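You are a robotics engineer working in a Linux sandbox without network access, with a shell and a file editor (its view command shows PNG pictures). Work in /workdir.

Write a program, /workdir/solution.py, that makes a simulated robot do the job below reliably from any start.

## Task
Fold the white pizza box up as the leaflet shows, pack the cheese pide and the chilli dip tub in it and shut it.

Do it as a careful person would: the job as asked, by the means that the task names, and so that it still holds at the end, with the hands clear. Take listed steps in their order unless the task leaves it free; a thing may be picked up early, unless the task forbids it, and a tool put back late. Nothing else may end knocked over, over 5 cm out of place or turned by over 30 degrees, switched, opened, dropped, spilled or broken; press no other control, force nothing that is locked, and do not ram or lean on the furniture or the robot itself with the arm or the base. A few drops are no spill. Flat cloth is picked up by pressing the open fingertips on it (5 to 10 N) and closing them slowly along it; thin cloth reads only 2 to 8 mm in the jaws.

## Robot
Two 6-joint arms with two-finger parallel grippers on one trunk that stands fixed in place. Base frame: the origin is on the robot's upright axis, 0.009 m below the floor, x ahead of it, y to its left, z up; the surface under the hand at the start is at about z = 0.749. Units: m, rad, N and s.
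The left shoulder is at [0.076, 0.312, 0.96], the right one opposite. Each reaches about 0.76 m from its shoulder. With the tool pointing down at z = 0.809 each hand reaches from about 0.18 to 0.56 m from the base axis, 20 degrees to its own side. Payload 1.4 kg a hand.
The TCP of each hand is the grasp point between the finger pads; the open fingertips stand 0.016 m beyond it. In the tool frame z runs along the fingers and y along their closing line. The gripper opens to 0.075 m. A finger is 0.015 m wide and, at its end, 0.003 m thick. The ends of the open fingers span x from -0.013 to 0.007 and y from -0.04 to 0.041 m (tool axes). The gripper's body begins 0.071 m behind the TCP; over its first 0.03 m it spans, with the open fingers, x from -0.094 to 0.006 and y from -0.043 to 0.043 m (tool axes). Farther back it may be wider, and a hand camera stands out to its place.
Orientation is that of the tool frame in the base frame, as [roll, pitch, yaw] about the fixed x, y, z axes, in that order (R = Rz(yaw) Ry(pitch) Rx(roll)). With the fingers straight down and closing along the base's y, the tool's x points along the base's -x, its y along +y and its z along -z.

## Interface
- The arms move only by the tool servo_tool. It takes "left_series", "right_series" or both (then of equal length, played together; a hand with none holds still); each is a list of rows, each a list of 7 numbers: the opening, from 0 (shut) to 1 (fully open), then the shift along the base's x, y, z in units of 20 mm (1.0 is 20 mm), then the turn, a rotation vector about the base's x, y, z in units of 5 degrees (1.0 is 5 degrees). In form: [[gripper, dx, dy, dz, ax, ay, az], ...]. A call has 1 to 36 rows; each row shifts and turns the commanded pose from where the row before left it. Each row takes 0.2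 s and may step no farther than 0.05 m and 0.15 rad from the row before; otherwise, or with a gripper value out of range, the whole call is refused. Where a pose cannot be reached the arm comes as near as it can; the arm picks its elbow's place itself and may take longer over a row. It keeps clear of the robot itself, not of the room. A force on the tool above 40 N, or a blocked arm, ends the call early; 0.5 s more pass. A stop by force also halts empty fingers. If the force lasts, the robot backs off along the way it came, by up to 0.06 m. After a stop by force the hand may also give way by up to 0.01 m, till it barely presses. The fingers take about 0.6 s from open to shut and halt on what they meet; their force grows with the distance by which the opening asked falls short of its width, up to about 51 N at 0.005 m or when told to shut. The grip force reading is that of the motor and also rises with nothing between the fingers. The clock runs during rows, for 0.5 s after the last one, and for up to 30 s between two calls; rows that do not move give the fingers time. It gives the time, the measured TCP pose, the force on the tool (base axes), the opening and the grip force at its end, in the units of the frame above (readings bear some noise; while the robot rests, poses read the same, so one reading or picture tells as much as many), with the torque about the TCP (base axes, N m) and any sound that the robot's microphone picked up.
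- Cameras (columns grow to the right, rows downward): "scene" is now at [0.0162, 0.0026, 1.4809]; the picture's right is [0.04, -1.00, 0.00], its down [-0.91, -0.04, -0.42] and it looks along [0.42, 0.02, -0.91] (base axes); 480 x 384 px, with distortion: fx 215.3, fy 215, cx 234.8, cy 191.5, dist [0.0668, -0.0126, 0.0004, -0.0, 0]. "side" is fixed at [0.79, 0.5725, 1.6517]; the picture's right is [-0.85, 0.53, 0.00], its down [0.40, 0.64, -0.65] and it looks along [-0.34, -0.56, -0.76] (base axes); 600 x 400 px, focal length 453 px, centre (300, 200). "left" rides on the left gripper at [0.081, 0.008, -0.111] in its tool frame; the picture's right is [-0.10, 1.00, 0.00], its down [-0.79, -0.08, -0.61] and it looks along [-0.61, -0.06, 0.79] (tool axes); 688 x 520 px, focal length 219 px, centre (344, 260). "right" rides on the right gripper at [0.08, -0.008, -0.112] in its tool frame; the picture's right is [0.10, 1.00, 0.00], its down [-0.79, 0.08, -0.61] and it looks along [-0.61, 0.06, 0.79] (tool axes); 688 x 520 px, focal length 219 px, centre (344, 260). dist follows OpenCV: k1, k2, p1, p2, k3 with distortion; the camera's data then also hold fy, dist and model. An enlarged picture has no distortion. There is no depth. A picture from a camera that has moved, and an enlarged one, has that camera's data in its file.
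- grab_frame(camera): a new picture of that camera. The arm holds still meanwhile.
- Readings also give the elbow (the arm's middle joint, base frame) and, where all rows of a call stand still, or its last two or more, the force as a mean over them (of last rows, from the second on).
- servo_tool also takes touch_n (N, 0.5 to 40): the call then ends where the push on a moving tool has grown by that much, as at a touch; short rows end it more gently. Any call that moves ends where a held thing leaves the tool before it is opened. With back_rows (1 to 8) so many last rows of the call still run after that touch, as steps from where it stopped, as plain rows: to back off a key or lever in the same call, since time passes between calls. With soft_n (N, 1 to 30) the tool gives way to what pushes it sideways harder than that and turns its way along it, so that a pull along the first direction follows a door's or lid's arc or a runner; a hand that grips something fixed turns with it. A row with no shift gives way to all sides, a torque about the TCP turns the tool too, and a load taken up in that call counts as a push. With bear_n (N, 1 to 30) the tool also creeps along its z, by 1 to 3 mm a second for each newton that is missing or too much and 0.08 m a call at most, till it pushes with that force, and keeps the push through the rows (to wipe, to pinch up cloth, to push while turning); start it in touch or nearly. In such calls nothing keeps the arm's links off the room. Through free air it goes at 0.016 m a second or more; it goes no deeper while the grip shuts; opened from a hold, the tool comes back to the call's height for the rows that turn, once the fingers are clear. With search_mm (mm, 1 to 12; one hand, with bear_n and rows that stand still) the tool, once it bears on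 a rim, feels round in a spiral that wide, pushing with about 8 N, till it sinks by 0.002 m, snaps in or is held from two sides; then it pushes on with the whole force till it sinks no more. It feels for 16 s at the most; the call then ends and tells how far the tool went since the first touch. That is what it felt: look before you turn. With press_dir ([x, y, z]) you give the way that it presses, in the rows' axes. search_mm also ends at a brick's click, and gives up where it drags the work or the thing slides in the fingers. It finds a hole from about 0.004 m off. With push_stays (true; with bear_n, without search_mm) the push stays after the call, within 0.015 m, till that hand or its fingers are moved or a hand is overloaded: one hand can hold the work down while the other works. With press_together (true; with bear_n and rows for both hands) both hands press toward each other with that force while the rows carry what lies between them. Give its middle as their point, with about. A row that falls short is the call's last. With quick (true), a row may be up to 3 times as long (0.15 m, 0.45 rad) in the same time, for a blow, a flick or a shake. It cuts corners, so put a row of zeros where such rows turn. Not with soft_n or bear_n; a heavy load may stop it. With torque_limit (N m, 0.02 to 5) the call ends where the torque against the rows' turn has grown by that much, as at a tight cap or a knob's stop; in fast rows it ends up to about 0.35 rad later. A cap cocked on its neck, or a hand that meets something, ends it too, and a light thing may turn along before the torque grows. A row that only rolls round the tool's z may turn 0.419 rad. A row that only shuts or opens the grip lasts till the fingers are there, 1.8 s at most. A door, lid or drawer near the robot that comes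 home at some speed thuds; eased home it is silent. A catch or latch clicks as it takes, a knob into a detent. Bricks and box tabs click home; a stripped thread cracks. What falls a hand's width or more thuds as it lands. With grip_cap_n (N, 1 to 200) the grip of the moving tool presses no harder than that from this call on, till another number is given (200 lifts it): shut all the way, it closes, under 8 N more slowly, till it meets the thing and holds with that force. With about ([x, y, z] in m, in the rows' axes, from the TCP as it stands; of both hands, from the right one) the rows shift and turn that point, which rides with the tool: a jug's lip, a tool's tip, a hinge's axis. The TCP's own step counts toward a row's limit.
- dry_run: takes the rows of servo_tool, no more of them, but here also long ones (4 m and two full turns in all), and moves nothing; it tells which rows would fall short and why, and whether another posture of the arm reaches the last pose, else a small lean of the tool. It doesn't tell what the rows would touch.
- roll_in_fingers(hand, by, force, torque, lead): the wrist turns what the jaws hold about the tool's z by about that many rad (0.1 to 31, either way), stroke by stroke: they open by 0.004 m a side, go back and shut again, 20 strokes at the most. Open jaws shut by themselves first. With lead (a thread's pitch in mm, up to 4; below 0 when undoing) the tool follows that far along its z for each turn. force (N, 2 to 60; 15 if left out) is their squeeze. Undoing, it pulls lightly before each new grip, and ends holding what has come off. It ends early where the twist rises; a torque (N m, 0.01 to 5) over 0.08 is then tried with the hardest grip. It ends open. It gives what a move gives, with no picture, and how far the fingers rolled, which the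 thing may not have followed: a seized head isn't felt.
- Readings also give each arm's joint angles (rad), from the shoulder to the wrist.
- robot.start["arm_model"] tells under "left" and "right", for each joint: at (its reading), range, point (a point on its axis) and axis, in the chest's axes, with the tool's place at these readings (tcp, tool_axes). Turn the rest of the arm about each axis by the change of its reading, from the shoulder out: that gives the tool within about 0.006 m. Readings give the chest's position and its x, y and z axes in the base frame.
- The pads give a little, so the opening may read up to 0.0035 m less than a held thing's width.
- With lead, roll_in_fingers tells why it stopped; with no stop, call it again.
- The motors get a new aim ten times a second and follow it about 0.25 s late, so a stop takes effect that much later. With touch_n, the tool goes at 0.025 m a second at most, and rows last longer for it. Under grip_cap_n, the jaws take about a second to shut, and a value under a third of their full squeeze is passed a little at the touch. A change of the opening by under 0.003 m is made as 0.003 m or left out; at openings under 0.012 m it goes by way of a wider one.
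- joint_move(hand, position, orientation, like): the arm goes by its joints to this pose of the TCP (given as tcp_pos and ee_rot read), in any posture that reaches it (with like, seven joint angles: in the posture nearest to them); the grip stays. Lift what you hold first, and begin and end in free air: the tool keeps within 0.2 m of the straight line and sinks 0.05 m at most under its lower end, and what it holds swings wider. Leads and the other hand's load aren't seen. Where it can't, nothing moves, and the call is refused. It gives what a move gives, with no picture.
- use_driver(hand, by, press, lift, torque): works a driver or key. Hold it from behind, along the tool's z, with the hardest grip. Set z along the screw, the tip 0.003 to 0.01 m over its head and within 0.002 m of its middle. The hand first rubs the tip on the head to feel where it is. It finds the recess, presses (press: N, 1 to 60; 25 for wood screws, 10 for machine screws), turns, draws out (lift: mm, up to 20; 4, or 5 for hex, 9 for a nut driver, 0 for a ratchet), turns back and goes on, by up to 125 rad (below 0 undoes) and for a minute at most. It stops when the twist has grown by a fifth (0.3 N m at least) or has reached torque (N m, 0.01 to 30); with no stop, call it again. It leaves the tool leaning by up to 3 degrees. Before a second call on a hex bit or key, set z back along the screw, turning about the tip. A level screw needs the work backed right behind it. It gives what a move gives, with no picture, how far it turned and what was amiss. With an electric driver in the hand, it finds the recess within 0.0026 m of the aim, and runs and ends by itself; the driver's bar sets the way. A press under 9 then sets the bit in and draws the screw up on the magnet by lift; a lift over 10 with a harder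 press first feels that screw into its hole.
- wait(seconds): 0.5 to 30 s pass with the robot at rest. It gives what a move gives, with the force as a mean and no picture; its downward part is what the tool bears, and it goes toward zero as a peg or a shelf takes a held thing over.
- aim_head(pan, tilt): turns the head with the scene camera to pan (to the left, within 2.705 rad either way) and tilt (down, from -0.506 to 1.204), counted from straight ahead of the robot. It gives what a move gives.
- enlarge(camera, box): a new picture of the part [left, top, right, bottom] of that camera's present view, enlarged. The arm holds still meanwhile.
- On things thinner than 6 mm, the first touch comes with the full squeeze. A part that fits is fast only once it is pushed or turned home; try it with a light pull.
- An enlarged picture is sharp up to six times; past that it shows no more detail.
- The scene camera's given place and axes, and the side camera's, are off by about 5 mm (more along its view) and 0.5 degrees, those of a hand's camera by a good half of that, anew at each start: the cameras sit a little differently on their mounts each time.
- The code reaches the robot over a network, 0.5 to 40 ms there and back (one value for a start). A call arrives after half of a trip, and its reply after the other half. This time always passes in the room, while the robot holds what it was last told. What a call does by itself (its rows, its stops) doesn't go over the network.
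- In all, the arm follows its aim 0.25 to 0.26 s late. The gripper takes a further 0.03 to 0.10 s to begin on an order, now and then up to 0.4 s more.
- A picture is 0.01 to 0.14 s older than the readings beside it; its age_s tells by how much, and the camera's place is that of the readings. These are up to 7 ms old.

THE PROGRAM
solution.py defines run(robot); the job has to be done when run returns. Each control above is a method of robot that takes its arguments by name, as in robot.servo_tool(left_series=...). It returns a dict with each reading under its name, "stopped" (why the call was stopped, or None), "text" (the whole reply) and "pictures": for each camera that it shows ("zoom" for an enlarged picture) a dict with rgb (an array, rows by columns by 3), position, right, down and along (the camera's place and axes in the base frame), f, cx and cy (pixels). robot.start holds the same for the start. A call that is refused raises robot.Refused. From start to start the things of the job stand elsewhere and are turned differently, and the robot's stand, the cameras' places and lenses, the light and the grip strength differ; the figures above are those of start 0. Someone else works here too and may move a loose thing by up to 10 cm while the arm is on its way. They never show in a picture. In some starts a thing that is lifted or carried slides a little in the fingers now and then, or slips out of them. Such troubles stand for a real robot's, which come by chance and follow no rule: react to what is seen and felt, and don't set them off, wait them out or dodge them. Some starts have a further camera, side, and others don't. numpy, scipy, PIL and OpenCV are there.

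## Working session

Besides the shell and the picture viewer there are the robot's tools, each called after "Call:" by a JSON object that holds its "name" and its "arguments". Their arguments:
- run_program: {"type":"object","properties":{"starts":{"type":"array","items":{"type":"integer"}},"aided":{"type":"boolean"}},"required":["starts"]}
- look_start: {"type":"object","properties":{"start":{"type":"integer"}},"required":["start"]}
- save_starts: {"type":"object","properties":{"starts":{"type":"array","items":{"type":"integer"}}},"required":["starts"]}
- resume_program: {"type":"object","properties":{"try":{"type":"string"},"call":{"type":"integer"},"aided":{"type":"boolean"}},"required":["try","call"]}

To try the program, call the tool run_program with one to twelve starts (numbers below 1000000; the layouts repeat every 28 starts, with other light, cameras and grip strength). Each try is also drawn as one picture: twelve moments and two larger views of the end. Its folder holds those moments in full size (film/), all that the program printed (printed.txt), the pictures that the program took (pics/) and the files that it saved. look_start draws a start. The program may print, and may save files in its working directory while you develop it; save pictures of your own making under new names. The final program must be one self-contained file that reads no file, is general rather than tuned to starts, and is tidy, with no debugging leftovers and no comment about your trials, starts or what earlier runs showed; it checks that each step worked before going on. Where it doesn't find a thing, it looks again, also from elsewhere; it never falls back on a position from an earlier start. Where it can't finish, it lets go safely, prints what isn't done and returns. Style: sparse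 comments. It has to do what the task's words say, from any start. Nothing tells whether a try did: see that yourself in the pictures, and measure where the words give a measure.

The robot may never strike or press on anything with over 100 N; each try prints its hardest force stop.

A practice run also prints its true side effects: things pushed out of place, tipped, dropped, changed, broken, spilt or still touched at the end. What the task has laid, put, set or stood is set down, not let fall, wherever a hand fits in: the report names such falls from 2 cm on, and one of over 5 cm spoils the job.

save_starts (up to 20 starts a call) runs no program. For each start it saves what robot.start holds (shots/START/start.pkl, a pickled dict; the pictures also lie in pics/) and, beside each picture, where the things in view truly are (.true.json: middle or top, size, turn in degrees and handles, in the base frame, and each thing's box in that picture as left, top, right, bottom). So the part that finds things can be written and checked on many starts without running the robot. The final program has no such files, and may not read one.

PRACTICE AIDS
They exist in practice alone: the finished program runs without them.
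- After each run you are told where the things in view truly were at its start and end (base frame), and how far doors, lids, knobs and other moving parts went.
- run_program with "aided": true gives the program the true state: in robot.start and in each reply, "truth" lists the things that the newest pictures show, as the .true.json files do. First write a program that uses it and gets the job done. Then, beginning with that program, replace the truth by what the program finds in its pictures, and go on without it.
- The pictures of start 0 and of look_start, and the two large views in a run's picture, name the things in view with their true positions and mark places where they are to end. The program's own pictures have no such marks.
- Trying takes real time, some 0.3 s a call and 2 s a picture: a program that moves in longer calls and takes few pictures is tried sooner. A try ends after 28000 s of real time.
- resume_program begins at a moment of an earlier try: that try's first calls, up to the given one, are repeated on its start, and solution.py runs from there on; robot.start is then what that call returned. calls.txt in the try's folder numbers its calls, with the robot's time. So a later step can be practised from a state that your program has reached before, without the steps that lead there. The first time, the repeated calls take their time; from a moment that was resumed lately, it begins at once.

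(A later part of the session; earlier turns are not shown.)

Call:
{"name": "run_program", "arguments": {"starts": [367,368,369,370,371,372,373,374,375,376,377,394]}}

```text
start 367: the program ran to its end; ended at 1047 s after 477 calls; force stops 0; side effects: none; picture: runs/111_start367/film.png
truly, at the start (base frame, m): white pizza box middle [0.435, 0.117, 0.738], turned 86.0 degrees; cheese pide middle [0.277, 0.417, 0.753], turned 29.0 degrees; white pizza box inside top [0.434, 0.117, 0.739], turned 86.0 degrees; chilli dip tub middle [0.423, -0.166, 0.752], turned 81.0 degrees; white pizza box left lid wing middle [0.241, -0.006, 0.738], turned to 0.0 degrees (shut 90.0, open 0.0); white pizza box left back ear middle [0.333, -0.021, 0.738], turned to 0.0 degrees (shut 90.0, open 0.0); white pizza box left side middle [0.426, -0.027, 0.738], turned to 0.0 degrees (shut 90.0, open 0.0); white pizza box lid middle [0.252, 0.128, 0.738], turned to 0.0 degrees (shut 90.0, open 0.0); white pizza box back wall middle [0.341, 0.122, 0.738], turned to -0.0 degrees (shut 90.0, open 0.0); white pizza box lid flap middle [0.168, 0.133, 0.738], turned to 0.0 degrees (shut 90.0, open 0.0); white pizza box right back ear middle [0.351, 0.266, 0.738], turned to 0.0 degrees (shut 90.0, open 0.0); white pizza box right lid wing middle [0.258, 0.262, 0.738], turned to 0.0 degrees (shut 90.0, open 0.0); white pizza box right side middle [0.444, 0.261, 0.738], turned to 0.0 degrees (shut 90.0, open 0.0); white pizza box left front ear middle [0.523, -0.033, 0.738], turned to -0.0 degrees (shut 90.0, open 0.0); pide board middle [0.277, 0.417, 0.739], turned -59.0 degrees; white pizza box front wall middle [0.529, 0.111, 0.738], turned to -0.0 degrees (shut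 90.0, open 0.0)
truly, at the end (base frame, m): white pizza box middle [0.38, 0.007, 0.738], turned -93.0 degrees; cheese pide middle [0.373, 0.02, 0.75], turned -103.0 degrees; white pizza box inside top [0.382, 0.006, 0.739], turned -93.0 degrees; chilli dip tub middle [0.407, -0.065, 0.755], turned 70.0 degrees; pide board middle [0.277, 0.417, 0.739], turned -59.0 degrees
truly, parts that move: white pizza box left lid wing turns from 90 (shut) to 0 (open) degrees: 0 at the start, 0 to 149.2 on the way, 88.8 at the end; white pizza box left back ear turns from 90 (shut) to 0 (open) degrees: 0 at the start, -27.9 to 147.8 on the way, 86.6 at the end; white pizza box left side turns from 90 (shut) to 0 (open) degrees: 0 at the start, 0 to 146.5 on the way, 90.1 at the end; white pizza box lid turns from 90 (shut) to 0 (open) degrees: 0 at the start, -1 to 94.2 on the way, 94.2 at the end; white pizza box back wall turns from 90 (shut) to 0 (open) degrees: -0 at the start, -1 to 90.5 on the way, 88.8 at the end; white pizza box lid flap turns from 90 (shut) to 0 (open) degrees: 0 at the start, -14.4 to 127.7 on the way, 85.4 at the end; white pizza box right back ear turns from 90 (shut) to 0 (open) degrees: 0 at the start, -27.9 to 152.9 on the way, 89.4 at the end; white pizza box right lid wing turns from 90 (shut) to 0 (open) degrees: 0 at the start, 0 to 149.1 on the way, 88.6 at the end
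The box is folded, packed and shut.

start 368: the program ran to its end; ended at 1027 s after 446 calls; force stops 0; side effects: none; picture: runs/111_start368/film.png
truly, at the start (base frame, m): white pizza box middle [0.296, 0.021, 0.747], turned -102.0 degrees; cheese pide middle [0.548, 0.318, 0.762], turned -40.0 degrees; white pizza box inside top [0.297, 0.02, 0.748], turned -102.0 degrees; chilli dip tub middle [0.374, -0.263, 0.761], turned 135.0 degrees; white pizza box left side middle [0.327, 0.161, 0.747], turned to 0.0 degrees (shut 90.0, open 0.0); white pizza box right back ear middle [0.356, -0.14, 0.747], turned to 0.0 degrees (shut 90.0, open 0.0); white pizza box right side middle [0.265, -0.12, 0.747], turned to 0.0 degrees (shut 90.0, open 0.0); white pizza box left front ear middle [0.232, 0.182, 0.747], turned to 0.0 degrees (shut 90.0, open 0.0); white pizza box left back ear middle [0.418, 0.141, 0.747], turned to 0.0 degrees (shut 90.0, open 0.0); white pizza box right lid wing middle [0.449, -0.15, 0.747], turned to 0.0 degrees (shut 90.0, open 0.0); white pizza box front wall middle [0.204, 0.041, 0.747], turned to -0.0 degrees (shut 90.0, open 0.0); white pizza box right front ear middle [0.17, -0.099, 0.747], turned to -0.0 degrees (shut 90.0, open 0.0); white pizza box back wall middle [0.388, 0.0, 0.747], turned to -0.0 degrees (shut 90.0, open 0.0); white pizza box wall top middle [0.178, 0.047, 0.747], turned to -0.0 degrees (shut 90.0, open 0.0); white pizza box inner wall middle [0.154, 0.052, 0.747], turned to -0.0 degrees (shut 90.0, open 0.0); white pizza box lid middle [0.475, -0.019, 0.747], turned to -0.0 degrees (shut 90.0, open 0.0)
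truly, at the end (base frame, m): white pizza box middle [0.376, 0.019, 0.747], turned -90.0 degrees; cheese pide middle [0.367, 0.026, 0.759], turned -97.0 degrees; white pizza box inside top [0.377, 0.019, 0.748], turned -90.0 degrees; chilli dip tub middle [0.402, -0.053, 0.764], turned 155.0 degrees
truly, parts that move: white pizza box left side turns from 90 (shut) to 0 (open) degrees: 0 at the start, 0 to 157.4 on the way, 89.8 at the end; white pizza box right back ear turns from 90 (shut) to 0 (open) degrees: 0 at the start, -27.9 to 148.4 on the way, 89.4 at the end; white pizza box right side turns from 90 (shut) to 0 (open) degrees: 0 at the start, 0 to 146.4 on the way, 90.6 at the end; white pizza box left front ear turns from 90 (shut) to 0 (open) degrees: 0 at the start, -66.7 to 158.7 on the way, 89.6 at the end; white pizza box left back ear turns from 90 (shut) to 0 (open) degrees: 0 at the start, -66.7 to 154.9 on the way, 91.3 at the end; white pizza box right lid wing turns from 90 (shut) to 0 (open) degrees: 0 at the start, 0 to 146.7 on the way, 87.8 at the end; white pizza box front wall turns from 90 (shut) to 0 (open) degrees: -0 at the start, -0 to 90.9 on the way, 89.3 at the end; white pizza box right front ear turns from 90 (shut) to 0 (open) degrees: -0 at the start, -27.9 to 153.7 on the way, 89.6 at the end
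The box is folded, packed and shut.

start 369: the program ran to its end; ended at 980 s after 437 calls; force stops 0; side effects: none; picture: runs/111_start369/film.png
truly, at the start (base frame, m): white pizza box middle [0.412, 0.014, 0.746], turned -125.0 degrees; cheese pide middle [0.46, 0.403, 0.762], turned -3.0 degrees; white pizza box inside top [0.414, 0.013, 0.748], turned -125.0 degrees; chilli dip tub middle [0.311, -0.246, 0.761], turned -56.0 degrees; white pizza box right side middle [0.329, -0.104, 0.746], turned to 0.0 degrees (shut 90.0, open 0.0); white pizza box left front ear middle [0.416, 0.188, 0.746], turned to -0.0 degrees (shut 90.0, open 0.0); white pizza box right front ear middle [0.25, -0.048, 0.746], turned to -0.0 degrees (shut 90.0, open 0.0); white pizza box right back ear middle [0.406, -0.157, 0.746], turned to 0.0 degrees (shut 90.0, open 0.0); white pizza box inner wall middle [0.294, 0.098, 0.746], turned to -0.0 degrees (shut 90.0, open 0.0); white pizza box wall top middle [0.314, 0.083, 0.746], turned to -0.0 degrees (shut 90.0, open 0.0); white pizza box front wall middle [0.335, 0.068, 0.746], turned to -0.0 degrees (shut 90.0, open 0.0); white pizza box left side middle [0.496, 0.132, 0.746], turned to 0.0 degrees (shut 90.0, open 0.0); white pizza box back wall middle [0.489, -0.04, 0.746], turned to -0.0 degrees (shut 90.0, open 0.0); white pizza box right lid wing middle [0.487, -0.203, 0.746], turned to 0.0 degrees (shut 90.0, open 0.0); pide board middle [0.46, 0.403, 0.748], turned -91.0 degrees; white pizza box lid middle [0.562, -0.092, 0.746], turned to -0.0 degrees (shut 90.0, open 0.0)
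truly, at the end (base frame, m): white pizza box middle [0.382, -0.001, 0.746], turned -93.0 degrees; cheese pide middle [0.381, 0.007, 0.759], turned -99.0 degrees; white pizza box inside top [0.384, -0.001, 0.748], turned -93.0 degrees; chilli dip tub middle [0.414, -0.07, 0.764], turned -39.0 degrees; pide board middle [0.46, 0.404, 0.748], turned -91.0 degrees
truly, parts that move: white pizza box right side turns from 90 (shut) to 0 (open) degrees: 0 at the start, 0 to 148.1 on the way, 90.5 at the end; white pizza box left front ear turns from 90 (shut) to 0 (open) degrees: -0 at the start, -21.4 to 152.1 on the way, 89.6 at the end; white pizza box right front ear turns from 90 (shut) to 0 (open) degrees: -0 at the start, -34.4 to 152.4 on the way, 89.6 at the end; white pizza box right back ear turns from 90 (shut) to 0 (open) degrees: 0 at the start, -34.4 to 152.8 on the way, 89.4 at the end; white pizza box inner wall turns from 90 (shut) to 0 (open) degrees: -0 at the start, -0 to 110.8 on the way, 93.6 at the end; white pizza box wall top turns from 90 (shut) to 0 (open) degrees: -0 at the start, -0 to 93.5 on the way, 85.4 at the end; white pizza box front wall turns from 90 (shut) to 0 (open) degrees: -0 at the start, -0 to 91.4 on the way, 89.4 at the end; white pizza box left side turns from 90 (shut) to 0 (open) degrees: 0 at the start, 0 to 143.7 on the way, 89.6 at the end
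The box is folded, packed and shut.

start 370: the program ran to its end; ended at 958 s after 425 calls; force stops 0; side effects: none; picture: runs/111_start370/film.png
truly, at the start (base frame, m): white pizza box middle [0.371, -0.026, 0.741], turned -71.0 degrees; cheese pide middle [0.371, 0.346, 0.757], turned -53.0 degrees; white pizza box inside top [0.373, -0.025, 0.743], turned -71.0 degrees; chilli dip tub middle [0.447, -0.265, 0.756], turned -109.0 degrees; white pizza box left side middle [0.324, 0.111, 0.741], turned to 0.0 degrees (shut 90.0, open 0.0); white pizza box left front ear middle [0.233, 0.079, 0.741], turned to -0.0 degrees (shut 90.0, open 0.0); white pizza box left back ear middle [0.413, 0.141, 0.741], turned to 0.0 degrees (shut 90.0, open 0.0); white pizza box front wall middle [0.282, -0.056, 0.741], turned to -0.0 degrees (shut 90.0, open 0.0); white pizza box left lid wing middle [0.503, 0.162, 0.741], turned to 0.0 degrees (shut 90.0, open 0.0); white pizza box back wall middle [0.46, 0.005, 0.741], turned to -0.0 degrees (shut 90.0, open 0.0); white pizza box wall top middle [0.257, -0.065, 0.741], turned to -0.0 degrees (shut 90.0, open 0.0); white pizza box inner wall middle [0.234, -0.073, 0.741], turned to 0.0 degrees (shut 90.0, open 0.0); pide board middle [0.371, 0.346, 0.743], turned -141.0 degrees; white pizza box lid middle [0.544, 0.034, 0.741], turned to 0.0 degrees (shut 90.0, open 0.0); white pizza box right side middle [0.418, -0.162, 0.741], turned to 0.0 degrees (shut 90.0, open 0.0); white pizza box lid flap middle [0.624, 0.062, 0.741], turned to 0.0 degrees (shut 90.0, open 0.0)
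truly, at the end (base frame, m): white pizza box middle [0.374, 0.001, 0.741], turned -93.0 degrees; cheese pide middle [0.365, 0.011, 0.754], turned -101.0 degrees; white pizza box inside top [0.376, 0.001, 0.743], turned -93.0 degrees; chilli dip tub middle [0.4, -0.07, 0.759], turned -92.0 degrees; pide board middle [0.371, 0.346, 0.743], turned -141.0 degrees
truly, parts that move: white pizza box left side turns from 90 (shut) to 0 (open) degrees: 0 at the start, 0 to 146.4 on the way, 89.7 at the end; white pizza box left front ear turns from 90 (shut) to 0 (open) degrees: -0 at the start, -27.9 to 153.1 on the way, 89.6 at the end; white pizza box left back ear turns from 90 (shut) to 0 (open) degrees: 0 at the start, -27.9 to 147.5 on the way, 86.5 at the end; white pizza box front wall turns from 90 (shut) to 0 (open) degrees: -0 at the start, -0 to 90.8 on the way, 89.3 at the end; white pizza box left lid wing turns from 90 (shut) to 0 (open) degrees: 0 at the start, 0 to 148.1 on the way, 87.9 at the end; white pizza box back wall turns from 90 (shut) to 0 (open) degrees: -0 at the start, -0.8 to 90.6 on the way, 87.3 at the end; white pizza box wall top turns from 90 (shut) to 0 (open) degrees: -0 at the start, -0 to 96.7 on the way, 88.5 at the end; white pizza box inner wall turns from 90 (shut) to 0 (open) degrees: 0 at the start, 0 to 109.3 on the way, 90.6 at the end
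The box is folded, packed and shut.

start 371: the program ran to its end; ended at 990 s after 445 calls; force stops 0; side effects: none; picture: runs/111_start371/film.png
truly, at the start (base frame, m): white pizza box middle [0.397, 0.043, 0.751], turned -94.0 degrees; cheese pide middle [0.496, 0.372, 0.766], turned 45.0 degrees; white pizza box inside top [0.399, 0.042, 0.752], turned -94.0 degrees; chilli dip tub middle [0.351, -0.216, 0.765], turned 119.0 degrees; white pizza box right front ear middle [0.291, -0.095, 0.751], turned to -0.0 degrees (shut 90.0, open 0.0); white pizza box wall top middle [0.277, 0.05, 0.751], turned to -0.0 degrees (shut 90.0, open 0.0); white pizza box inner wall middle [0.252, 0.052, 0.751], turned to -0.0 degrees (shut 90.0, open 0.0); white pizza box front wall middle [0.303, 0.049, 0.751], turned to -0.0 degrees (shut 90.0, open 0.0); white pizza box right side middle [0.388, -0.101, 0.751], turned to 0.0 degrees (shut 90.0, open 0.0); white pizza box right back ear middle [0.481, -0.107, 0.751], turned to 0.0 degrees (shut 90.0, open 0.0); white pizza box back wall middle [0.491, 0.036, 0.751], turned to -0.0 degrees (shut 90.0, open 0.0); white pizza box left front ear middle [0.31, 0.193, 0.751], turned to -0.0 degrees (shut 90.0, open 0.0); white pizza box left side middle [0.407, 0.186, 0.751], turned to 0.0 degrees (shut 90.0, open 0.0); pide board middle [0.496, 0.372, 0.752], turned -43.0 degrees; white pizza box right lid wing middle [0.574, -0.103, 0.751], turned to 0.0 degrees (shut 90.0, open 0.0); white pizza box lid middle [0.58, 0.03, 0.751], turned to -0.0 degrees (shut 90.0, open 0.0)
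truly, at the end (base frame, m): white pizza box middle [0.365, 0.007, 0.751], turned -90.0 degrees; cheese pide middle [0.358, 0.013, 0.763], turned -98.0 degrees; white pizza box inside top [0.367, 0.007, 0.752], turned -90.0 degrees; chilli dip tub middle [0.392, -0.064, 0.768], turned 139.0 degrees; pide board middle [0.496, 0.372, 0.752], turned -43.0 degrees
truly, parts that move: white pizza box right front ear turns from 90 (shut) to 0 (open) degrees: -0 at the start, -28.5 to 153 on the way, 89.6 at the end; white pizza box wall top turns from 90 (shut) to 0 (open) degrees: -0 at the start, -0 to 98.1 on the way, 88.6 at the end; white pizza box inner wall turns from 90 (shut) to 0 (open) degrees: -0 at the start, -0 to 109.2 on the way, 90.5 at the end; white pizza box front wall turns from 90 (shut) to 0 (open) degrees: -0 at the start, -0 to 91.5 on the way, 89.3 at the end; white pizza box right side turns from 90 (shut) to 0 (open) degrees: 0 at the start, 0 to 146.7 on the way, 90 at the end; white pizza box right back ear turns from 90 (shut) to 0 (open) degrees: 0 at the start, -28.4 to 156.7 on the way, 89.4 at the end; white pizza box back wall turns from 90 (shut) to 0 (open) degrees: -0 at the start, -0.9 to 90.6 on the way, 88.9 at the end; white pizza box left front ear turns from 90 (shut) to 0 (open) degrees: -0 at the start, -26.2 to 152.6 on the way, 89.6 at the end
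The box is folded, packed and shut.

start 372: the program ran to its end; ended at 1053 s after 462 calls; force stops 0; side effects: none; picture: runs/111_start372/film.png
truly, at the start (base frame, m): white pizza box middle [0.443, -0.097, 0.748], turned -117.0 degrees; cheese pide middle [0.519, 0.28, 0.763], turned -8.0 degrees; white pizza box inside top [0.444, -0.098, 0.749], turned -117.0 degrees; chilli dip tub middle [0.492, -0.304, 0.762], turned 118.0 degrees; white pizza box left front ear middle [0.422, 0.075, 0.748], turned to 0.0 degrees (shut 90.0, open 0.0); white pizza box inner wall middle [0.313, -0.031, 0.748], turned to 0.0 degrees (shut 90.0, open 0.0); white pizza box wall top middle [0.336, -0.042, 0.748], turned to -0.0 degrees (shut 90.0, open 0.0); white pizza box front wall middle [0.359, -0.054, 0.748], turned to -0.0 degrees (shut 90.0, open 0.0); white pizza box left side middle [0.508, 0.032, 0.748], turned to 0.0 degrees (shut 90.0, open 0.0); pide board middle [0.519, 0.28, 0.749], turned -96.0 degrees; white pizza box right front ear middle [0.291, -0.181, 0.748], turned to -0.0 degrees (shut 90.0, open 0.0); white pizza box left back ear middle [0.591, -0.011, 0.748], turned to 0.0 degrees (shut 90.0, open 0.0); white pizza box right back ear middle [0.461, -0.268, 0.748], turned to -0.0 degrees (shut 90.0, open 0.0); white pizza box back wall middle [0.527, -0.14, 0.748], turned to -0.0 degrees (shut 90.0, open 0.0); white pizza box right side middle [0.377, -0.225, 0.748], turned to 0.0 degrees (shut 90.0, open 0.0); white pizza box right lid wing middle [0.548, -0.301, 0.748], turned to 0.0 degrees (shut 90.0, open 0.0)
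truly, at the end (base frame, m): white pizza box middle [0.377, -0.003, 0.748], turned -93.0 degrees; cheese pide middle [0.367, 0.006, 0.76], turned -102.0 degrees; white pizza box inside top [0.379, -0.003, 0.749], turned -93.0 degrees; chilli dip tub middle [0.402, -0.075, 0.765], turned 136.0 degrees
truly, parts that move: white pizza box left front ear turns from 90 (shut) to 0 (open) degrees: 0 at the start, -69.2 to 158 on the way, 89.6 at the end; white pizza box inner wall turns from 90 (shut) to 0 (open) degrees: 0 at the start, 0 to 109.6 on the way, 90.1 at the end; white pizza box wall top turns from 90 (shut) to 0 (open) degrees: -0 at the start, -0 to 97.8 on the way, 88.9 at the end; white pizza box front wall turns from 90 (shut) to 0 (open) degrees: -0 at the start, -0 to 90.9 on the way, 89.3 at the end; white pizza box left side turns from 90 (shut) to 0 (open) degrees: 0 at the start, 0 to 157.9 on the way, 90.1 at the end; white pizza box right front ear turns from 90 (shut) to 0 (open) degrees: -0 at the start, -27.9 to 153 on the way, 89.6 at the end; white pizza box left back ear turns from 90 (shut) to 0 (open) degrees: 0 at the start, -69.2 to 153.3 on the way, 90.1 at the end; white pizza box right back ear turns from 90 (shut) to 0 (open) degrees: -0 at the start, -27.9 to 152.7 on the way, 89.4 at the end
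The box is folded, packed and shut.

start 373: the program ran to its end; ended at 1009 s after 451 calls; force stops 0; side effects: none; picture: runs/111_start373/film.png
truly, at the start (base frame, m): white pizza box middle [0.49, -0.073, 0.744], turned 10.0 degrees; cheese pide middle [0.367, 0.319, 0.759], turned 179.0 degrees; white pizza box inside top [0.489, -0.071, 0.745], turned 10.0 degrees; chilli dip tub middle [0.51, -0.362, 0.758], turned -41.0 degrees; white pizza box left front ear middle [0.365, -0.193, 0.744], turned to -0.0 degrees (shut 90.0, open 0.0); white pizza box left side middle [0.348, -0.098, 0.744], turned to 0.0 degrees (shut 90.0, open 0.0); white pizza box left lid wing middle [0.325, 0.087, 0.744], turned to 0.0 degrees (shut 90.0, open 0.0); white pizza box left back ear middle [0.332, -0.006, 0.744], turned to 0.0 degrees (shut 90.0, open 0.0); white pizza box front wall middle [0.506, -0.166, 0.744], turned to -0.0 degrees (shut 90.0, open 0.0); white pizza box wall top middle [0.511, -0.191, 0.744], turned to -0.0 degrees (shut 90.0, open 0.0); white pizza box inner wall middle [0.515, -0.216, 0.744], turned to 0.0 degrees (shut 90.0, open 0.0); white pizza box lid middle [0.458, 0.108, 0.744], turned to 0.0 degrees (shut 90.0, open 0.0); white pizza box lid flap middle [0.443, 0.191, 0.744], turned to 0.0 degrees (shut 90.0, open 0.0); white pizza box back wall middle [0.473, 0.02, 0.744], turned to -0.0 degrees (shut 90.0, open 0.0); pide board middle [0.367, 0.319, 0.745], turned 91.0 degrees; white pizza box right front ear middle [0.648, -0.143, 0.744], turned to -0.0 degrees (shut 90.0, open 0.0)
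truly, at the end (base frame, m): white pizza box middle [0.382, -0.001, 0.744], turned -91.0 degrees; cheese pide middle [0.375, 0.012, 0.756], turned 78.0 degrees; white pizza box inside top [0.383, -0.001, 0.745], turned -91.0 degrees; chilli dip tub middle [0.409, -0.073, 0.761], turned -23.0 degrees; pide board middle [0.367, 0.319, 0.745], turned 91.0 degrees
truly, parts that move: white pizza box left front ear turns from 90 (shut) to 0 (open) degrees: -0 at the start, -24.9 to 153.1 on the way, 89.6 at the end; white pizza box left side turns from 90 (shut) to 0 (open) degrees: 0 at the start, 0 to 144.9 on the way, 90.4 at the end; white pizza box left lid wing turns from 90 (shut) to 0 (open) degrees: 0 at the start, 0 to 146.5 on the way, 87.8 at the end; white pizza box left back ear turns from 90 (shut) to 0 (open) degrees: 0 at the start, -24.8 to 147.3 on the way, 86.4 at the end; white pizza box front wall turns from 90 (shut) to 0 (open) degrees: -0 at the start, -0 to 90.9 on the way, 89.4 at the end; white pizza box wall top turns from 90 (shut) to 0 (open) degrees: -0 at the start, -0.1 to 94.9 on the way, 86.3 at the end; white pizza box inner wall turns from 90 (shut) to 0 (open) degrees: 0 at the start, 0 to 109.2 on the way, 92.8 at the end; white pizza box lid turns from 90 (shut) to 0 (open) degrees: 0 at the start, -0.5 to 93.5 on the way, 93 at the end
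Trouble (pack the pide): the pide is not in the fingers
The box is folded, packed and shut.

start 374: the program ran to its end; ended at 937 s after 416 calls; force stops 0; side effects: none; picture: runs/111_start374/film.png
truly, at the start (base frame, m): white pizza box middle [0.37, 0.034, 0.739], turned -97.0 degrees; cheese pide middle [0.373, 0.498, 0.754], turned 143.0 degrees; white pizza box inside top [0.371, 0.034, 0.74], turned -97.0 degrees; chilli dip tub middle [0.409, -0.217, 0.753], turned -159.0 degrees; pide board middle [0.373, 0.498, 0.74], turned 55.0 degrees; white pizza box right front ear middle [0.256, -0.097, 0.739], turned to -0.0 degrees (shut 90.0, open 0.0); white pizza box right side middle [0.352, -0.109, 0.739], turned to 0.0 degrees (shut 90.0, open 0.0); white pizza box front wall middle [0.276, 0.045, 0.739], turned to -0.0 degrees (shut 90.0, open 0.0); white pizza box wall top middle [0.25, 0.049, 0.739], turned to -0.0 degrees (shut 90.0, open 0.0); white pizza box inner wall middle [0.225, 0.052, 0.739], turned to 0.0 degrees (shut 90.0, open 0.0); white pizza box right back ear middle [0.445, -0.12, 0.739], turned to 0.0 degrees (shut 90.0, open 0.0); white pizza box back wall middle [0.463, 0.023, 0.739], turned to -0.0 degrees (shut 90.0, open 0.0); white pizza box left front ear middle [0.291, 0.189, 0.739], turned to -0.0 degrees (shut 90.0, open 0.0); white pizza box left side middle [0.387, 0.177, 0.739], turned to 0.0 degrees (shut 90.0, open 0.0); white pizza box right lid wing middle [0.538, -0.122, 0.739], turned to 0.0 degrees (shut 90.0, open 0.0); white pizza box lid middle [0.552, 0.012, 0.739], turned to 0.0 degrees (shut 90.0, open 0.0)
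truly, at the end (base frame, m): white pizza box middle [0.384, 0.002, 0.739], turned -92.0 degrees; cheese pide middle [0.376, 0.014, 0.751], turned 77.0 degrees; white pizza box inside top [0.386, 0.002, 0.74], turned -92.0 degrees; chilli dip tub middle [0.414, -0.071, 0.756], turned -122.0 degrees; pide board middle [0.373, 0.498, 0.74], turned 55.0 degrees
truly, parts that move: white pizza box right front ear turns from 90 (shut) to 0 (open) degrees: -0 at the start, -27.9 to 152.8 on the way, 89.6 at the end; white pizza box right side turns from 90 (shut) to 0 (open) degrees: 0 at the start, 0 to 146.5 on the way, 89.6 at the end; white pizza box front wall turns from 90 (shut) to 0 (open) degrees: -0 at the start, -0 to 91.5 on the way, 89.3 at the end; white pizza box wall top turns from 90 (shut) to 0 (open) degrees: -0 at the start, -0 to 97.8 on the way, 88.7 at the end; white pizza box inner wall turns from 90 (shut) to 0 (open) degrees: 0 at the start, 0 to 108.7 on the way, 90.4 at the end; white pizza box right back ear turns from 90 (shut) to 0 (open) degrees: 0 at the start, -27.9 to 147.9 on the way, 89.4 at the end; white pizza box back wall turns from 90 (shut) to 0 (open) degrees: -0 at the start, -0.9 to 90.1 on the way, 89.3 at the end; white pizza box left front ear turns from 90 (shut) to 0 (open) degrees: -0 at the start, -23.1 to 151.9 on the way, 89.6 at the end
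The box is folded, packed and shut.

start 375: the program ran to its end; ended at 971 s after 450 calls; force stops 0; side effects: none; picture: runs/111_start375/film.png
truly, at the start (base frame, m): white pizza box middle [0.381, -0.014, 0.746], turned -75.0 degrees; cheese pide middle [0.431, 0.243, 0.761], turned 15.0 degrees; white pizza box inside top [0.382, -0.013, 0.747], turned -75.0 degrees; chilli dip tub middle [0.248, -0.238, 0.76], turned -171.0 degrees; white pizza box inner wall middle [0.24, -0.05, 0.746], turned to -0.0 degrees (shut 90.0, open 0.0); white pizza box wall top middle [0.264, -0.044, 0.746], turned to -0.0 degrees (shut 90.0, open 0.0); white pizza box front wall middle [0.289, -0.037, 0.746], turned to -0.0 degrees (shut 90.0, open 0.0); white pizza box right front ear middle [0.323, -0.178, 0.746], turned to -0.0 degrees (shut 90.0, open 0.0); white pizza box right side middle [0.417, -0.153, 0.746], turned to 0.0 degrees (shut 90.0, open 0.0); white pizza box left front ear middle [0.251, 0.101, 0.746], turned to -0.0 degrees (shut 90.0, open 0.0); pide board middle [0.431, 0.243, 0.747], turned -73.0 degrees; white pizza box back wall middle [0.472, 0.01, 0.746], turned to -0.0 degrees (shut 90.0, open 0.0); white pizza box left side middle [0.344, 0.126, 0.746], turned to 0.0 degrees (shut 90.0, open 0.0); white pizza box right back ear middle [0.507, -0.13, 0.746], turned to 0.0 degrees (shut 90.0, open 0.0); white pizza box left back ear middle [0.435, 0.149, 0.746], turned to 0.0 degrees (shut 90.0, open 0.0); white pizza box lid middle [0.558, 0.032, 0.746], turned to -0.0 degrees (shut 90.0, open 0.0)
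truly, at the end (base frame, m): white pizza box middle [0.372, 0.002, 0.746], turned -90.0 degrees; cheese pide middle [0.371, 0.009, 0.758], turned -97.0 degrees; white pizza box inside top [0.373, 0.002, 0.747], turned -90.0 degrees; chilli dip tub middle [0.209, -0.388, 0.76], turned 157.0 degrees; pide board middle [0.431, 0.243, 0.747], turned -73.0 degrees
truly, parts that move: white pizza box inner wall turns from 90 (shut) to 0 (open) degrees: -0 at the start, -0 to 110.1 on the way, 91.6 at the end; white pizza box wall top turns from 90 (shut) to 0 (open) degrees: -0 at the start, -0 to 97.3 on the way, 87.5 at the end; white pizza box front wall turns from 90 (shut) to 0 (open) degrees: -0 at the start, -0 to 91.1 on the way, 89.3 at the end; white pizza box right front ear turns from 90 (shut) to 0 (open) degrees: -0 at the start, -27.1 to 153 on the way, 89.6 at the end; white pizza box right side turns from 90 (shut) to 0 (open) degrees: 0 at the start, 0 to 145.7 on the way, 90.6 at the end; white pizza box left front ear turns from 90 (shut) to 0 (open) degrees: -0 at the start, -27.9 to 152.9 on the way, 89.6 at the end; white pizza box back wall turns from 90 (shut) to 0 (open) degrees: -0 at the start, -0.8 to 90 on the way, 34.2 at the end; white pizza box left side turns from 90 (shut) to 0 (open) degrees: 0 at the start, 0 to 146.5 on the way, 89.4 at the end
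Trouble (pack the tub): no way for the hand within reach
Trouble (pack the tub): no way for the hand within reach
Trouble (pack the tub): no way for the hand within reach
Trouble (pack the tub): no way for the hand within reach
Trouble (pack the tub): no way for the hand within reach
Not done, from this step on: pack the tub (it did not work in 5 tries).

start 376: the program ran to its end; ended at 969 s after 428 calls; force stops 0; side effects: none; picture: runs/111_start376/film.png
truly, at the start (base frame, m): white pizza box middle [0.321, 0.065, 0.751], turned -123.0 degrees; cheese pide middle [0.357, 0.358, 0.766], turned 1.0 degrees; white pizza box inside top [0.323, 0.064, 0.752], turned -123.0 degrees; chilli dip tub middle [0.396, -0.276, 0.765], turned 99.0 degrees; white pizza box right side middle [0.242, -0.056, 0.751], turned to 0.0 degrees (shut 90.0, open 0.0); white pizza box left side middle [0.401, 0.185, 0.751], turned to 0.0 degrees (shut 90.0, open 0.0); white pizza box right back ear middle [0.32, -0.107, 0.751], turned to 0.0 degrees (shut 90.0, open 0.0); white pizza box left front ear middle [0.32, 0.238, 0.751], turned to -0.0 degrees (shut 90.0, open 0.0); white pizza box right front ear middle [0.161, -0.002, 0.751], turned to -0.0 degrees (shut 90.0, open 0.0); white pizza box front wall middle [0.243, 0.117, 0.751], turned to -0.0 degrees (shut 90.0, open 0.0); white pizza box left back ear middle [0.479, 0.133, 0.751], turned to 0.0 degrees (shut 90.0, open 0.0); white pizza box wall top middle [0.221, 0.131, 0.751], turned to -0.0 degrees (shut 90.0, open 0.0); white pizza box back wall middle [0.4, 0.013, 0.751], turned to -0.0 degrees (shut 90.0, open 0.0); white pizza box right lid wing middle [0.403, -0.15, 0.751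], turned to 0.0 degrees (shut 90.0, open 0.0); white pizza box inner wall middle [0.2, 0.145, 0.751], turned to -0.0 degrees (shut 90.0, open 0.0); pide board middle [0.357, 0.358, 0.752], turned -87.0 degrees
truly, at the end (base frame, m): white pizza box middle [0.378, -0.008, 0.751], turned -94.0 degrees; cheese pide middle [0.371, 0.007, 0.763], turned -104.0 degrees; white pizza box inside top [0.38, -0.008, 0.752], turned -94.0 degrees; chilli dip tub middle [0.406, -0.079, 0.768], turned 156.0 degrees; pide board middle [0.357, 0.358, 0.752], turned -87.0 degrees
truly, parts that move: white pizza box right side turns from 90 (shut) to 0 (open) degrees: 0 at the start, 0 to 146.7 on the way, 90.2 at the end; white pizza box left side turns from 90 (shut) to 0 (open) degrees: 0 at the start, 0 to 145.9 on the way, 89.7 at the end; white pizza box right back ear turns from 90 (shut) to 0 (open) degrees: 0 at the start, -28.2 to 147.9 on the way, 89.4 at the end; white pizza box left front ear turns from 90 (shut) to 0 (open) degrees: -0 at the start, -27.6 to 152.4 on the way, 89.6 at the end; white pizza box right front ear turns from 90 (shut) to 0 (open) degrees: -0 at the start, -28.2 to 157.6 on the way, 89.6 at the end; white pizza box front wall turns from 90 (shut) to 0 (open) degrees: -0 at the start, -0 to 91.5 on the way, 89.3 at the end; white pizza box left back ear turns from 90 (shut) to 0 (open) degrees: 0 at the start, -27.6 to 153.9 on the way, 90.3 at the end; white pizza box wall top turns from 90 (shut) to 0 (open) degrees: -0 at the start, -0 to 98.1 on the way, 90.5 at the end
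The box is folded, packed and shut.

start 377: the program ran to its end; ended at 1299 s after 589 calls; force stops 0; side effects: none; picture: runs/111_start377/film.png
truly, at the start (base frame, m): white pizza box middle [0.422, 0.026, 0.747], turned -95.0 degrees; cheese pide middle [0.441, 0.344, 0.762], turned 36.0 degrees; white pizza box inside top [0.423, 0.026, 0.748], turned -95.0 degrees; chilli dip tub middle [0.448, -0.213, 0.761], turned -39.0 degrees; pide board middle [0.441, 0.344, 0.748], turned -52.0 degrees; white pizza box right front ear middle [0.312, -0.109, 0.747], turned to -0.0 degrees (shut 90.0, open 0.0); white pizza box right side middle [0.408, -0.118, 0.747], turned to 0.0 degrees (shut 90.0, open 0.0); white pizza box left front ear middle [0.338, 0.178, 0.747], turned to -0.0 degrees (shut 90.0, open 0.0); white pizza box right back ear middle [0.502, -0.126, 0.747], turned to 0.0 degrees (shut 90.0, open 0.0)
truly, at the end (base frame, m): white pizza box middle [0.378, -0.002, 0.747], turned -91.0 degrees; cheese pide middle [0.369, 0.011, 0.759], turned -100.0 degrees; white pizza box inside top [0.379, -0.002, 0.748], turned -91.0 degrees; chilli dip tub middle [0.403, -0.072, 0.764], turned -110.0 degrees; pide board middle [0.441, 0.345, 0.748], turned -52.0 degrees
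truly, parts that move: white pizza box right front ear turns from 90 (shut) to 0 (open) degrees: -0 at the start, -46.6 to 152.8 on the way, 89.6 at the end; white pizza box right side turns from 90 (shut) to 0 (open) degrees: 0 at the start, 0 to 151.4 on the way, 89.7 at the end; white pizza box left front ear turns from 90 (shut) to 0 (open) degrees: -0 at the start, -72.9 to 158 on the way, 89.6 at the end; white pizza box right back ear turns from 90 (shut) to 0 (open) degrees: 0 at the start, -46.5 to 154.2 on the way, 89.4 at the end; white pizza box left side turns from 90 (shut) to 0 (open) degrees: 0 at the start, 0 to 158.9 on the way, 90.4 at the end; white pizza box front wall turns from 90 (shut) to 0 (open) degrees: -0 at the start, -0 to 91 on the way, 89.3 at the end; white pizza box wall top turns from 90 (shut) to 0 (open) degrees: -0 at the start, -0 to 97.2 on the way, 89.6 at the end; white pizza box inner wall turns from 90 (shut) to 0 (open) degrees: -0 at the start, -0 to 109.2 on the way, 89.5 at the end
The box is folded, packed and shut.

start 394: the program ran to its end; ended at 1020 s after 452 calls; force stops 0; side effects: none; picture: runs/111_start394/film.png
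truly, at the start (base frame, m): white pizza box middle [0.384, 0.061, 0.751], turned -103.0 degrees; cheese pide middle [0.397, 0.396, 0.767], turned -73.0 degrees; white pizza box inside top [0.385, 0.061, 0.753], turned -103.0 degrees; chilli dip tub middle [0.461, -0.186, 0.766], turned -146.0 degrees; white pizza box left front ear middle [0.321, 0.223, 0.751], turned to -0.0 degrees (shut 90.0, open 0.0); white pizza box left side middle [0.415, 0.202, 0.751], turned to 0.0 degrees (shut 90.0, open 0.0); white pizza box front wall middle [0.292, 0.082, 0.751], turned to -0.0 degrees (shut 90.0, open 0.0); white pizza box wall top middle [0.267, 0.087, 0.751], turned to -0.0 degrees (shut 90.0, open 0.0); white pizza box inner wall middle [0.242, 0.093, 0.751], turned to -0.0 degrees (shut 90.0, open 0.0); pide board middle [0.397, 0.396, 0.753], turned -161.0 degrees; white pizza box left back ear middle [0.507, 0.181, 0.751], turned to 0.0 degrees (shut 90.0, open 0.0); white pizza box back wall middle [0.476, 0.04, 0.751], turned to -0.0 degrees (shut 90.0, open 0.0); white pizza box left lid wing middle [0.595, 0.151, 0.751], turned to 0.0 degrees (shut 90.0, open 0.0); white pizza box right front ear middle [0.258, -0.058, 0.751], turned to -0.0 degrees (shut 90.0, open 0.0); white pizza box right side middle [0.352, -0.08, 0.751], turned to 0.0 degrees (shut 90.0, open 0.0); white pizza box lid middle [0.563, 0.021, 0.751], turned to -0.0 degrees (shut 90.0, open 0.0)
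truly, at the end (base frame, m): white pizza box middle [0.374, 0.0, 0.751], turned -92.0 degrees; cheese pide middle [0.374, 0.01, 0.764], turned -100.0 degrees; white pizza box inside top [0.376, 0.0, 0.753], turned -92.0 degrees; chilli dip tub middle [0.406, -0.072, 0.769], turned -158.0 degrees; pide board middle [0.397, 0.396, 0.753], turned -161.0 degrees
truly, parts that move: white pizza box left front ear turns from 90 (shut) to 0 (open) degrees: -0 at the start, -35.4 to 153.1 on the way, 89.6 at the end; white pizza box left side turns from 90 (shut) to 0 (open) degrees: 0 at the start, 0 to 148.3 on the way, 89.7 at the end; white pizza box front wall turns from 90 (shut) to 0 (open) degrees: -0 at the start, -0 to 90.9 on the way, 89.3 at the end; white pizza box wall top turns from 90 (shut) to 0 (open) degrees: -0 at the start, -0 to 97.9 on the way, 86.1 at the end; white pizza box inner wall turns from 90 (shut) to 0 (open) degrees: -0 at the start, -0 to 110.4 on the way, 93 at the end; white pizza box left back ear turns from 90 (shut) to 0 (open) degrees: 0 at the start, -35.4 to 154.9 on the way, 91.2 at the end; white pizza box back wall turns from 90 (shut) to 0 (open) degrees: -0 at the start, -0.8 to 89.2 on the way, 88.4 at the end; white pizza box left lid wing turns from 90 (shut) to 0 (open) degrees: 0 at the start, 0 to 148.9 on the way, 88.6 at the end
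The box is folded, packed and shut.
```

```bash
cd /workdir && python3 tools/ends.py 111; cat tools/ends.py tools/env.py; ls runs/111_start375/pics | tr '\n' ' ' | sed 's/[0-9]*_[a-z]*.json //g'; cat src/60_bench.py
```

```text
import sys,glob,cv2,numpy as np
ims=[]
for d in sorted(glob.glob(f'/workdir/runs/{sys.argv[1]}_start*')):
    im=cv2.imread(sorted(glob.glob(d+'/pics/*zoom.png'))[-1]);h,w=im.shape[:2]
    im=cv2.resize(im[int(h*.4):int(h*.95),int(w*.17):int(w*.83)],(420,280));cv2.putText(im,d.split('start')[1],(4,18),0,.6,(0,255,255),2);ims.append(im)
while len(ims)%3: ims.append(0*ims[0])
cv2.imwrite('/workdir/pics/m0.png',np.vstack([np.hstack(ims[i:i+3]) for i in range(0,len(ims),3)]))
import pickle,json,glob,time,sys,os
for f in sorted(glob.glob('/workdir/src/*.py')): exec(compile(open(f).read(),f,'exec'))
np.set_printoptions(precision=2,suppress=True,linewidth=170)
def truth(s):
    T={}
    for f in glob.glob(f'/workdir/shots/{s}/pics/*.true.json'):
        for t in json.load(open(f))['things']: T[t['name']]=t
    return T
def start(s): return pickle.load(open(f'/workdir/shots/{s}/start.pkl','rb'))
def pic(f):
    p=json.load(open(f[:-4]+'.json'));p['rgb']=cv2.imread(f)[...,::-1].copy();return p
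def draw(view,box,k=2):
    im=cv2.resize((view.rgb-8).clip(0,255).astype(np.uint8),None,fx=k,fy=k)
    for u in view.project(box.outline(view.eye)[1])*k: cv2.circle(im,tuple(int(x) for x in u),1,(255,0,0),-1)
    return im
def save(ims,cols=2,f='/workdir/pics/m0.png'):
    h=max(i.shape[0] for i in ims);w=max(i.shape[1] for i in ims);M=np.zeros((h*-(-len(ims)//cols),w*cols,3),np.uint8)
    for k,i in enumerate(ims): M[k//cols*h:,k%cols*w:][:i.shape[0],:i.shape[1]]=i
    cv2.imwrite(f,M[...,::-1])
def loadjob(f):
    os.makedirs('/tmp/fk',exist_ok=True);f=os.path.abspath(glob.glob(f)[0]);os.chdir('/tmp/fk');exec(open('/workdir/dev/dev.py').read(),globals());os.chdir('/workdir')
    class R:
        def grab_frame(s,camera): return {'pictures':{camera:s.p}}
        def enlarge(s,camera,box): return {'pictures':{'zoom':s.p}}
    return unpack(R(),f)
000_left.png 000_right.png 000_scene.png 000_side.png 004_scene.png 005_zoom.png 009_left.png 012_left.png 016_left.png 020_left.png 023_left.png 027_left.png 031_left.png 035_left.png 038_left.png 042_left.png 048_right.png 051_right.png 055_right.png 059_right.png 062_right.png 066_right.png 070_right.png 074_right.png 077_right.png 081_right.png 084_scene.png 085_zoom.png 089_right.png 103_right.png 109_zoom.png 110_scene.png 111_zoom.png 115_right.png 160_zoom.png 164_left.png 203_zoom.png 208_right.png 219_zoom.png 222_right.png 233_zoom.png 234_scene.png 235_zoom.png 238_right.png 248_zoom.png 253_left.png 263_zoom.png 266_left.png 276_zoom.png 277_scene.png 278_zoom.png 281_left.png 291_zoom.png 294_right.png 303_zoom.png 306_left.png 342_zoom.png 345_right.png 354_zoom.png 355_scene.png 356_zoom.png 359_left.png 365_zoom.png 368_left.png 377_zoom.png 380_left.png 393_zoom.png 398_right.png 415_zoom.png 418_left.png 432_zoom.png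 433_scene.png 434_zoom.png 437_left.png 443_zoom.png 444_zoom.png 445_scene.png 446_zoom.png 449_left.png 458_zoom.png 459_scene.png 460_zoom.png 461_zoom.png 462_scene.png 463_zoom.png 466_right.png 470_zoom.png 471_zoom.png 472_scene.png 473_zoom.png 477_zoom.png 478_zoom.png 479_scene.png 480_zoom.png 484_zoom.png 485_zoom.png 486_scene.png 487_zoom.png 491_zoom.png 492_zoom.png 493_scene.png 494_zoom.png 498_zoom.png Thing = namedtuple("Thing", "name find foot height size grip")
TUB = Thing("tub", find_tub, 0.0, 0.032, (0.025, 0.025), 8)
PIDE = Thing("pide", find_pide, 0.005, 0.017, (0.095, 0.027), 4.5)
BLANK_MIDDLE = mm(0, 54, 0)


class Bench(Rig):
    """Keeps track of the things on the table."""

    def __init__(self, robot):
        super().__init__(robot)
        self.table = self.left.shoulder[2] - 0.22
        self.correction, self.gains = np.eye(4), (1, 1, 1)
        self.box = self.wide = None
        self.places = {}
        self.clutter = np.zeros((1, 3))

    def room(self, *paths, without=(), extra=()):
        points = [self.clutter, *extra]
        if self.box and "base" not in without:
            points.append(self.box.cloud(without))
        for thing, pose in self.places.items():
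            if thing.name not in without:
                points.append(apply(pose, heading(np.arange(0, 6.2, 0.15)) * (*thing.size, 0) + thing.height * EZ))
        return Room(self.table, np.vstack(points), [sweep(path) for path in paths])

    def scene(self):
        self.wide = View(self.robot.grab_frame(camera="scene")["pictures"]["scene"], self.correction, self.gains)
        return self.wide

    def close_up(self, points, border=12):
        pixels = self.wide.project(points)
        size = self.wide.white.shape[::-1]
        corners = np.clip([pixels.min(0) - border, pixels.max(0) + border], 0, size).astype(int)
        reply = self.robot.enlarge(camera="scene", box=corners.ravel().tolist())
        return View(reply["pictures"]["zoom"], self.correction, self.gains)

    def hand_view(self, hand):
        self.call("wait", seconds=0.5)
        view = View(self.robot.grab_frame(camera=hand.name)["pictures"][hand.name], gains=hand.gains)
        view.pose = hand.true_pose(hand.q) @ hand.mount @ twist(hand.errors[16:])
        return view

    def first_look(self):
        """Find the flat blank, which then serves as the gauge for the table and the head's camera."""
        self.park(self.room())
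        for pan in (0, 0.3, -0.3):
            self.call("aim_head", pan=pan, tilt=1.1)
            view = self.scene()
            fit = fit_box(view, find_blank(view, self.table), [0.02] * 3 + [0, 0, 0.1], reaches=(4, 3, 2, 2))
            if fit.count > 220:
                break
        else:
            raise Failed("the flat box is not in sight")
        self.gains = white_balance(view, fit.box)
        seen = fit_box(self.close_up(fit.box.cloud()), fit.box, [0.01] * 3 + [0.008, 0.008, 0.03]).box
        self.box = Box(level(seen.centre, seen.yaw))
        self.correction = self.box.pose @ inverse(seen.pose)
        self.table = self.box.centre[2]

    def look(self, **ranges):
        """With the hands away, find the box again, and the angles of the panels named."""
        self.park(self.room())
        box, fits = self.box, []
        for span in (0, 0.07, 0.14):
            if span:
                box = best_move(self.scene(), self.box, slides(self.box, span, 23), 0.008)
            view = self.close_up(np.r_[box.cloud(), box.folded({name: ends[0] for name, ends in ranges.items()}).cloud()])
            fits.append(find_box(view, box, ranges))
            keep_look(self, box, ranges)  #dev
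            if fits[-1].share > 0.62:
                break
        fit = max(fits, key=lambda fit: fit.share)
        if fit.share < 0.42:
            raise Failed("the box is not in sight")
        self.box = fit.box
        compare(self, fit, view)  #dev
        return self.box

    def spot(self, thing, view, near):
        """The pose of a thing's foot, if the view shows it near a point."""
        foot = np.r_[near[:2], self.table + thing.foot]
        pose = thing.find(Plan(view, foot + thing.height * EZ, 0.12 + thing.size[0], 0.0015))
        return None if pose is None else pose @ level(-thing.height * EZ, 0.0)

    def search(self, thing):
        """Sightings of a thing: from the head, and then from the hands, held over the table."""
        top = self.table + thing.foot + thing.height
        plan = whole_table(self.scene(), top)
        for _ in range(4):
            guess = thing.find(plan)
            if guess is not None:
                yield self.spot(thing, self.close_up(apply(guess, 0.13 * heading(np.arange(8.0)))), guess[:3, 3])
                plan.rgb[norm(plan.points - guess[:3, 3], axis=-1) < 0.015] = 0
        for (x, y), hand in product(((330, 380), (300, 520), (100, 400)), self.hands):
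            room, origin = self.room(), level(top * EZ, rad(-90))
            self.travel(room, room.best(Path(hand, origin).to((x, y, 210), attitude(0, 0, back), OPEN) for back in (0, 15, 30)))
            view, below = self.hand_view(hand), hand.tip()
            self.park(room)
            yield self.spot(thing, view, below)

    def locate(self, thing):
        self.park(self.room())
        for pose in self.search(thing):
            if pose is not None:
                self.places[thing] = pose
                found(self, thing)  #dev
                return pose
        raise Failed("the %s is not in sight" % thing.name)

    def survey(self):
        """Map the free table and what stands on it, but for the box and the tub."""
        tub, view = apply(self.locate(TUB), TUB.height / 2 * EZ), self.wide
        self.plan = plan = whole_table(view, self.table)
        flat = plan.points.reshape(-1, 3)
        card = np.isfinite(self.box.depths(view.eye, flat).min(0)).reshape(plan.green.shape)
        free = (plan.green > 0.5) | (plan.distance_to(card) < 0.012)
        free |= norm(np.cross(unit(plan.points - view.eye), tub - view.eye), axis=-1) < 0.042
        free = cv2.medianBlur(free.astype(np.uint8), 5)
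        labels = cv2.connectedComponents(free)[1]
        cloth = (labels == plan.at(labels, self.box.centre)) & (plan.distance_to(plan.green > 0.5) < -0.005)
        hull = cv2.convexHull(cv2.findNonZero(cloth.astype(np.uint8)))
        self.overhang = plan.distance_to(cv2.fillConvexPoly(0 * free, hull, 1) > 0)
        taken = (free == 0) & (self.overhang < -0.025) & (plan.points[..., 0] > 0.2)
        self.space = plan.distance_to(taken)
        self.clutter = np.r_[[np.zeros(3)], plan.points[taken] + np.outer(np.where(self.space[taken] < -0.02, 0.028, 0.007), EZ)]

    def sight(self, hand):
        """Tell if a hand's camera finds the box in its place, and learn from that how the arm truly stands."""
        view = self.hand_view(hand)
        known = len(hand.sightings) > 5
        loose = [name for name in NAMES if carries("back", name) and self.box["back"] > 3]
        guess = best_move(view, self.box, slides(self.box, 0.06, 13) if known else camera_turns(view, 7), 0.008)
        near = fit_box(view, self.box, [0.005] * 3 + [0.02] * 3, loose, (6, 4, 3, 2, 2))
        far = fit_box(view, guess, [0.02] * 3 + [0.1] * 3, loose, (12, 8, 5, 3, 2, 2))
        fit = far if far.count > (1.25 if known else 1) * near.count else near
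        moved = norm(apply(self.box.pose @ inverse(fit.box.pose), hand.tip()) - hand.tip())
        log("    sight", hand.name, near.count, far.count, round(moved * 1000, 1))  #dev
        if fit.count < 80 or moved > (0.008 if known else 0.04):
            return fit.count >= 60 and moved < 0.014
        if not hand.sightings:
            hand.gains = white_balance(view, fit.box)
        doubt = fit.doubt + np.diag([0.0004] * 3 + [0.002] * 3) ** 2
        hand.sightings.append((hand.q, hand.mount, inverse(view.pose) @ fit.box.pose,
                               self.box.pose, np.linalg.cholesky(inverse(doubt)).T))
        hand.calibrate()
        return True

    def calibrate(self):
        stances = [((90, -40, 110), 0, 0, 10), ((150, -40, 70), 0, 45, 0), ((130, -90, 60), 0, 10, 25),
                   ((40, -90, 70), 90, 0, 0), ((90, -20, 90), 90, 25, 15), ((120, 0, 70), 140, 10, 10),
                   ((20, -40, 60), 45, 15, 10), ((60, -30, 70), -45, 10, 20), ((130, -60, 60), -20, 0, 0),
                   ((90, 30, 130), 30, 30, 35)]
        for hand in self.hands:
            if len(hand.sightings) > 6:
                continue
            middle = np.clip(apply(self.box.pose, BLANK_MIDDLE), [0.42, -0.06, 0], [0.44, 0.06, 1])
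            for point, spin, out, back in stances:
                room = self.room()
                self.travel(room, room.best(Path(hand, level(middle, rad(-90))).to(point, attitude(spin, out + a, back + b), OPEN)
                                            for a, b in ((0, 0), (10, 10), (0, -15), (20, 20), (20, -20), (-20, 0))))
                self.sight(hand)
            self.park(self.room())
            if len(hand.sightings) <= 6:
                hand.sightings = []
                raise Failed("the %s hand's camera does not find the box" % hand.name)
```

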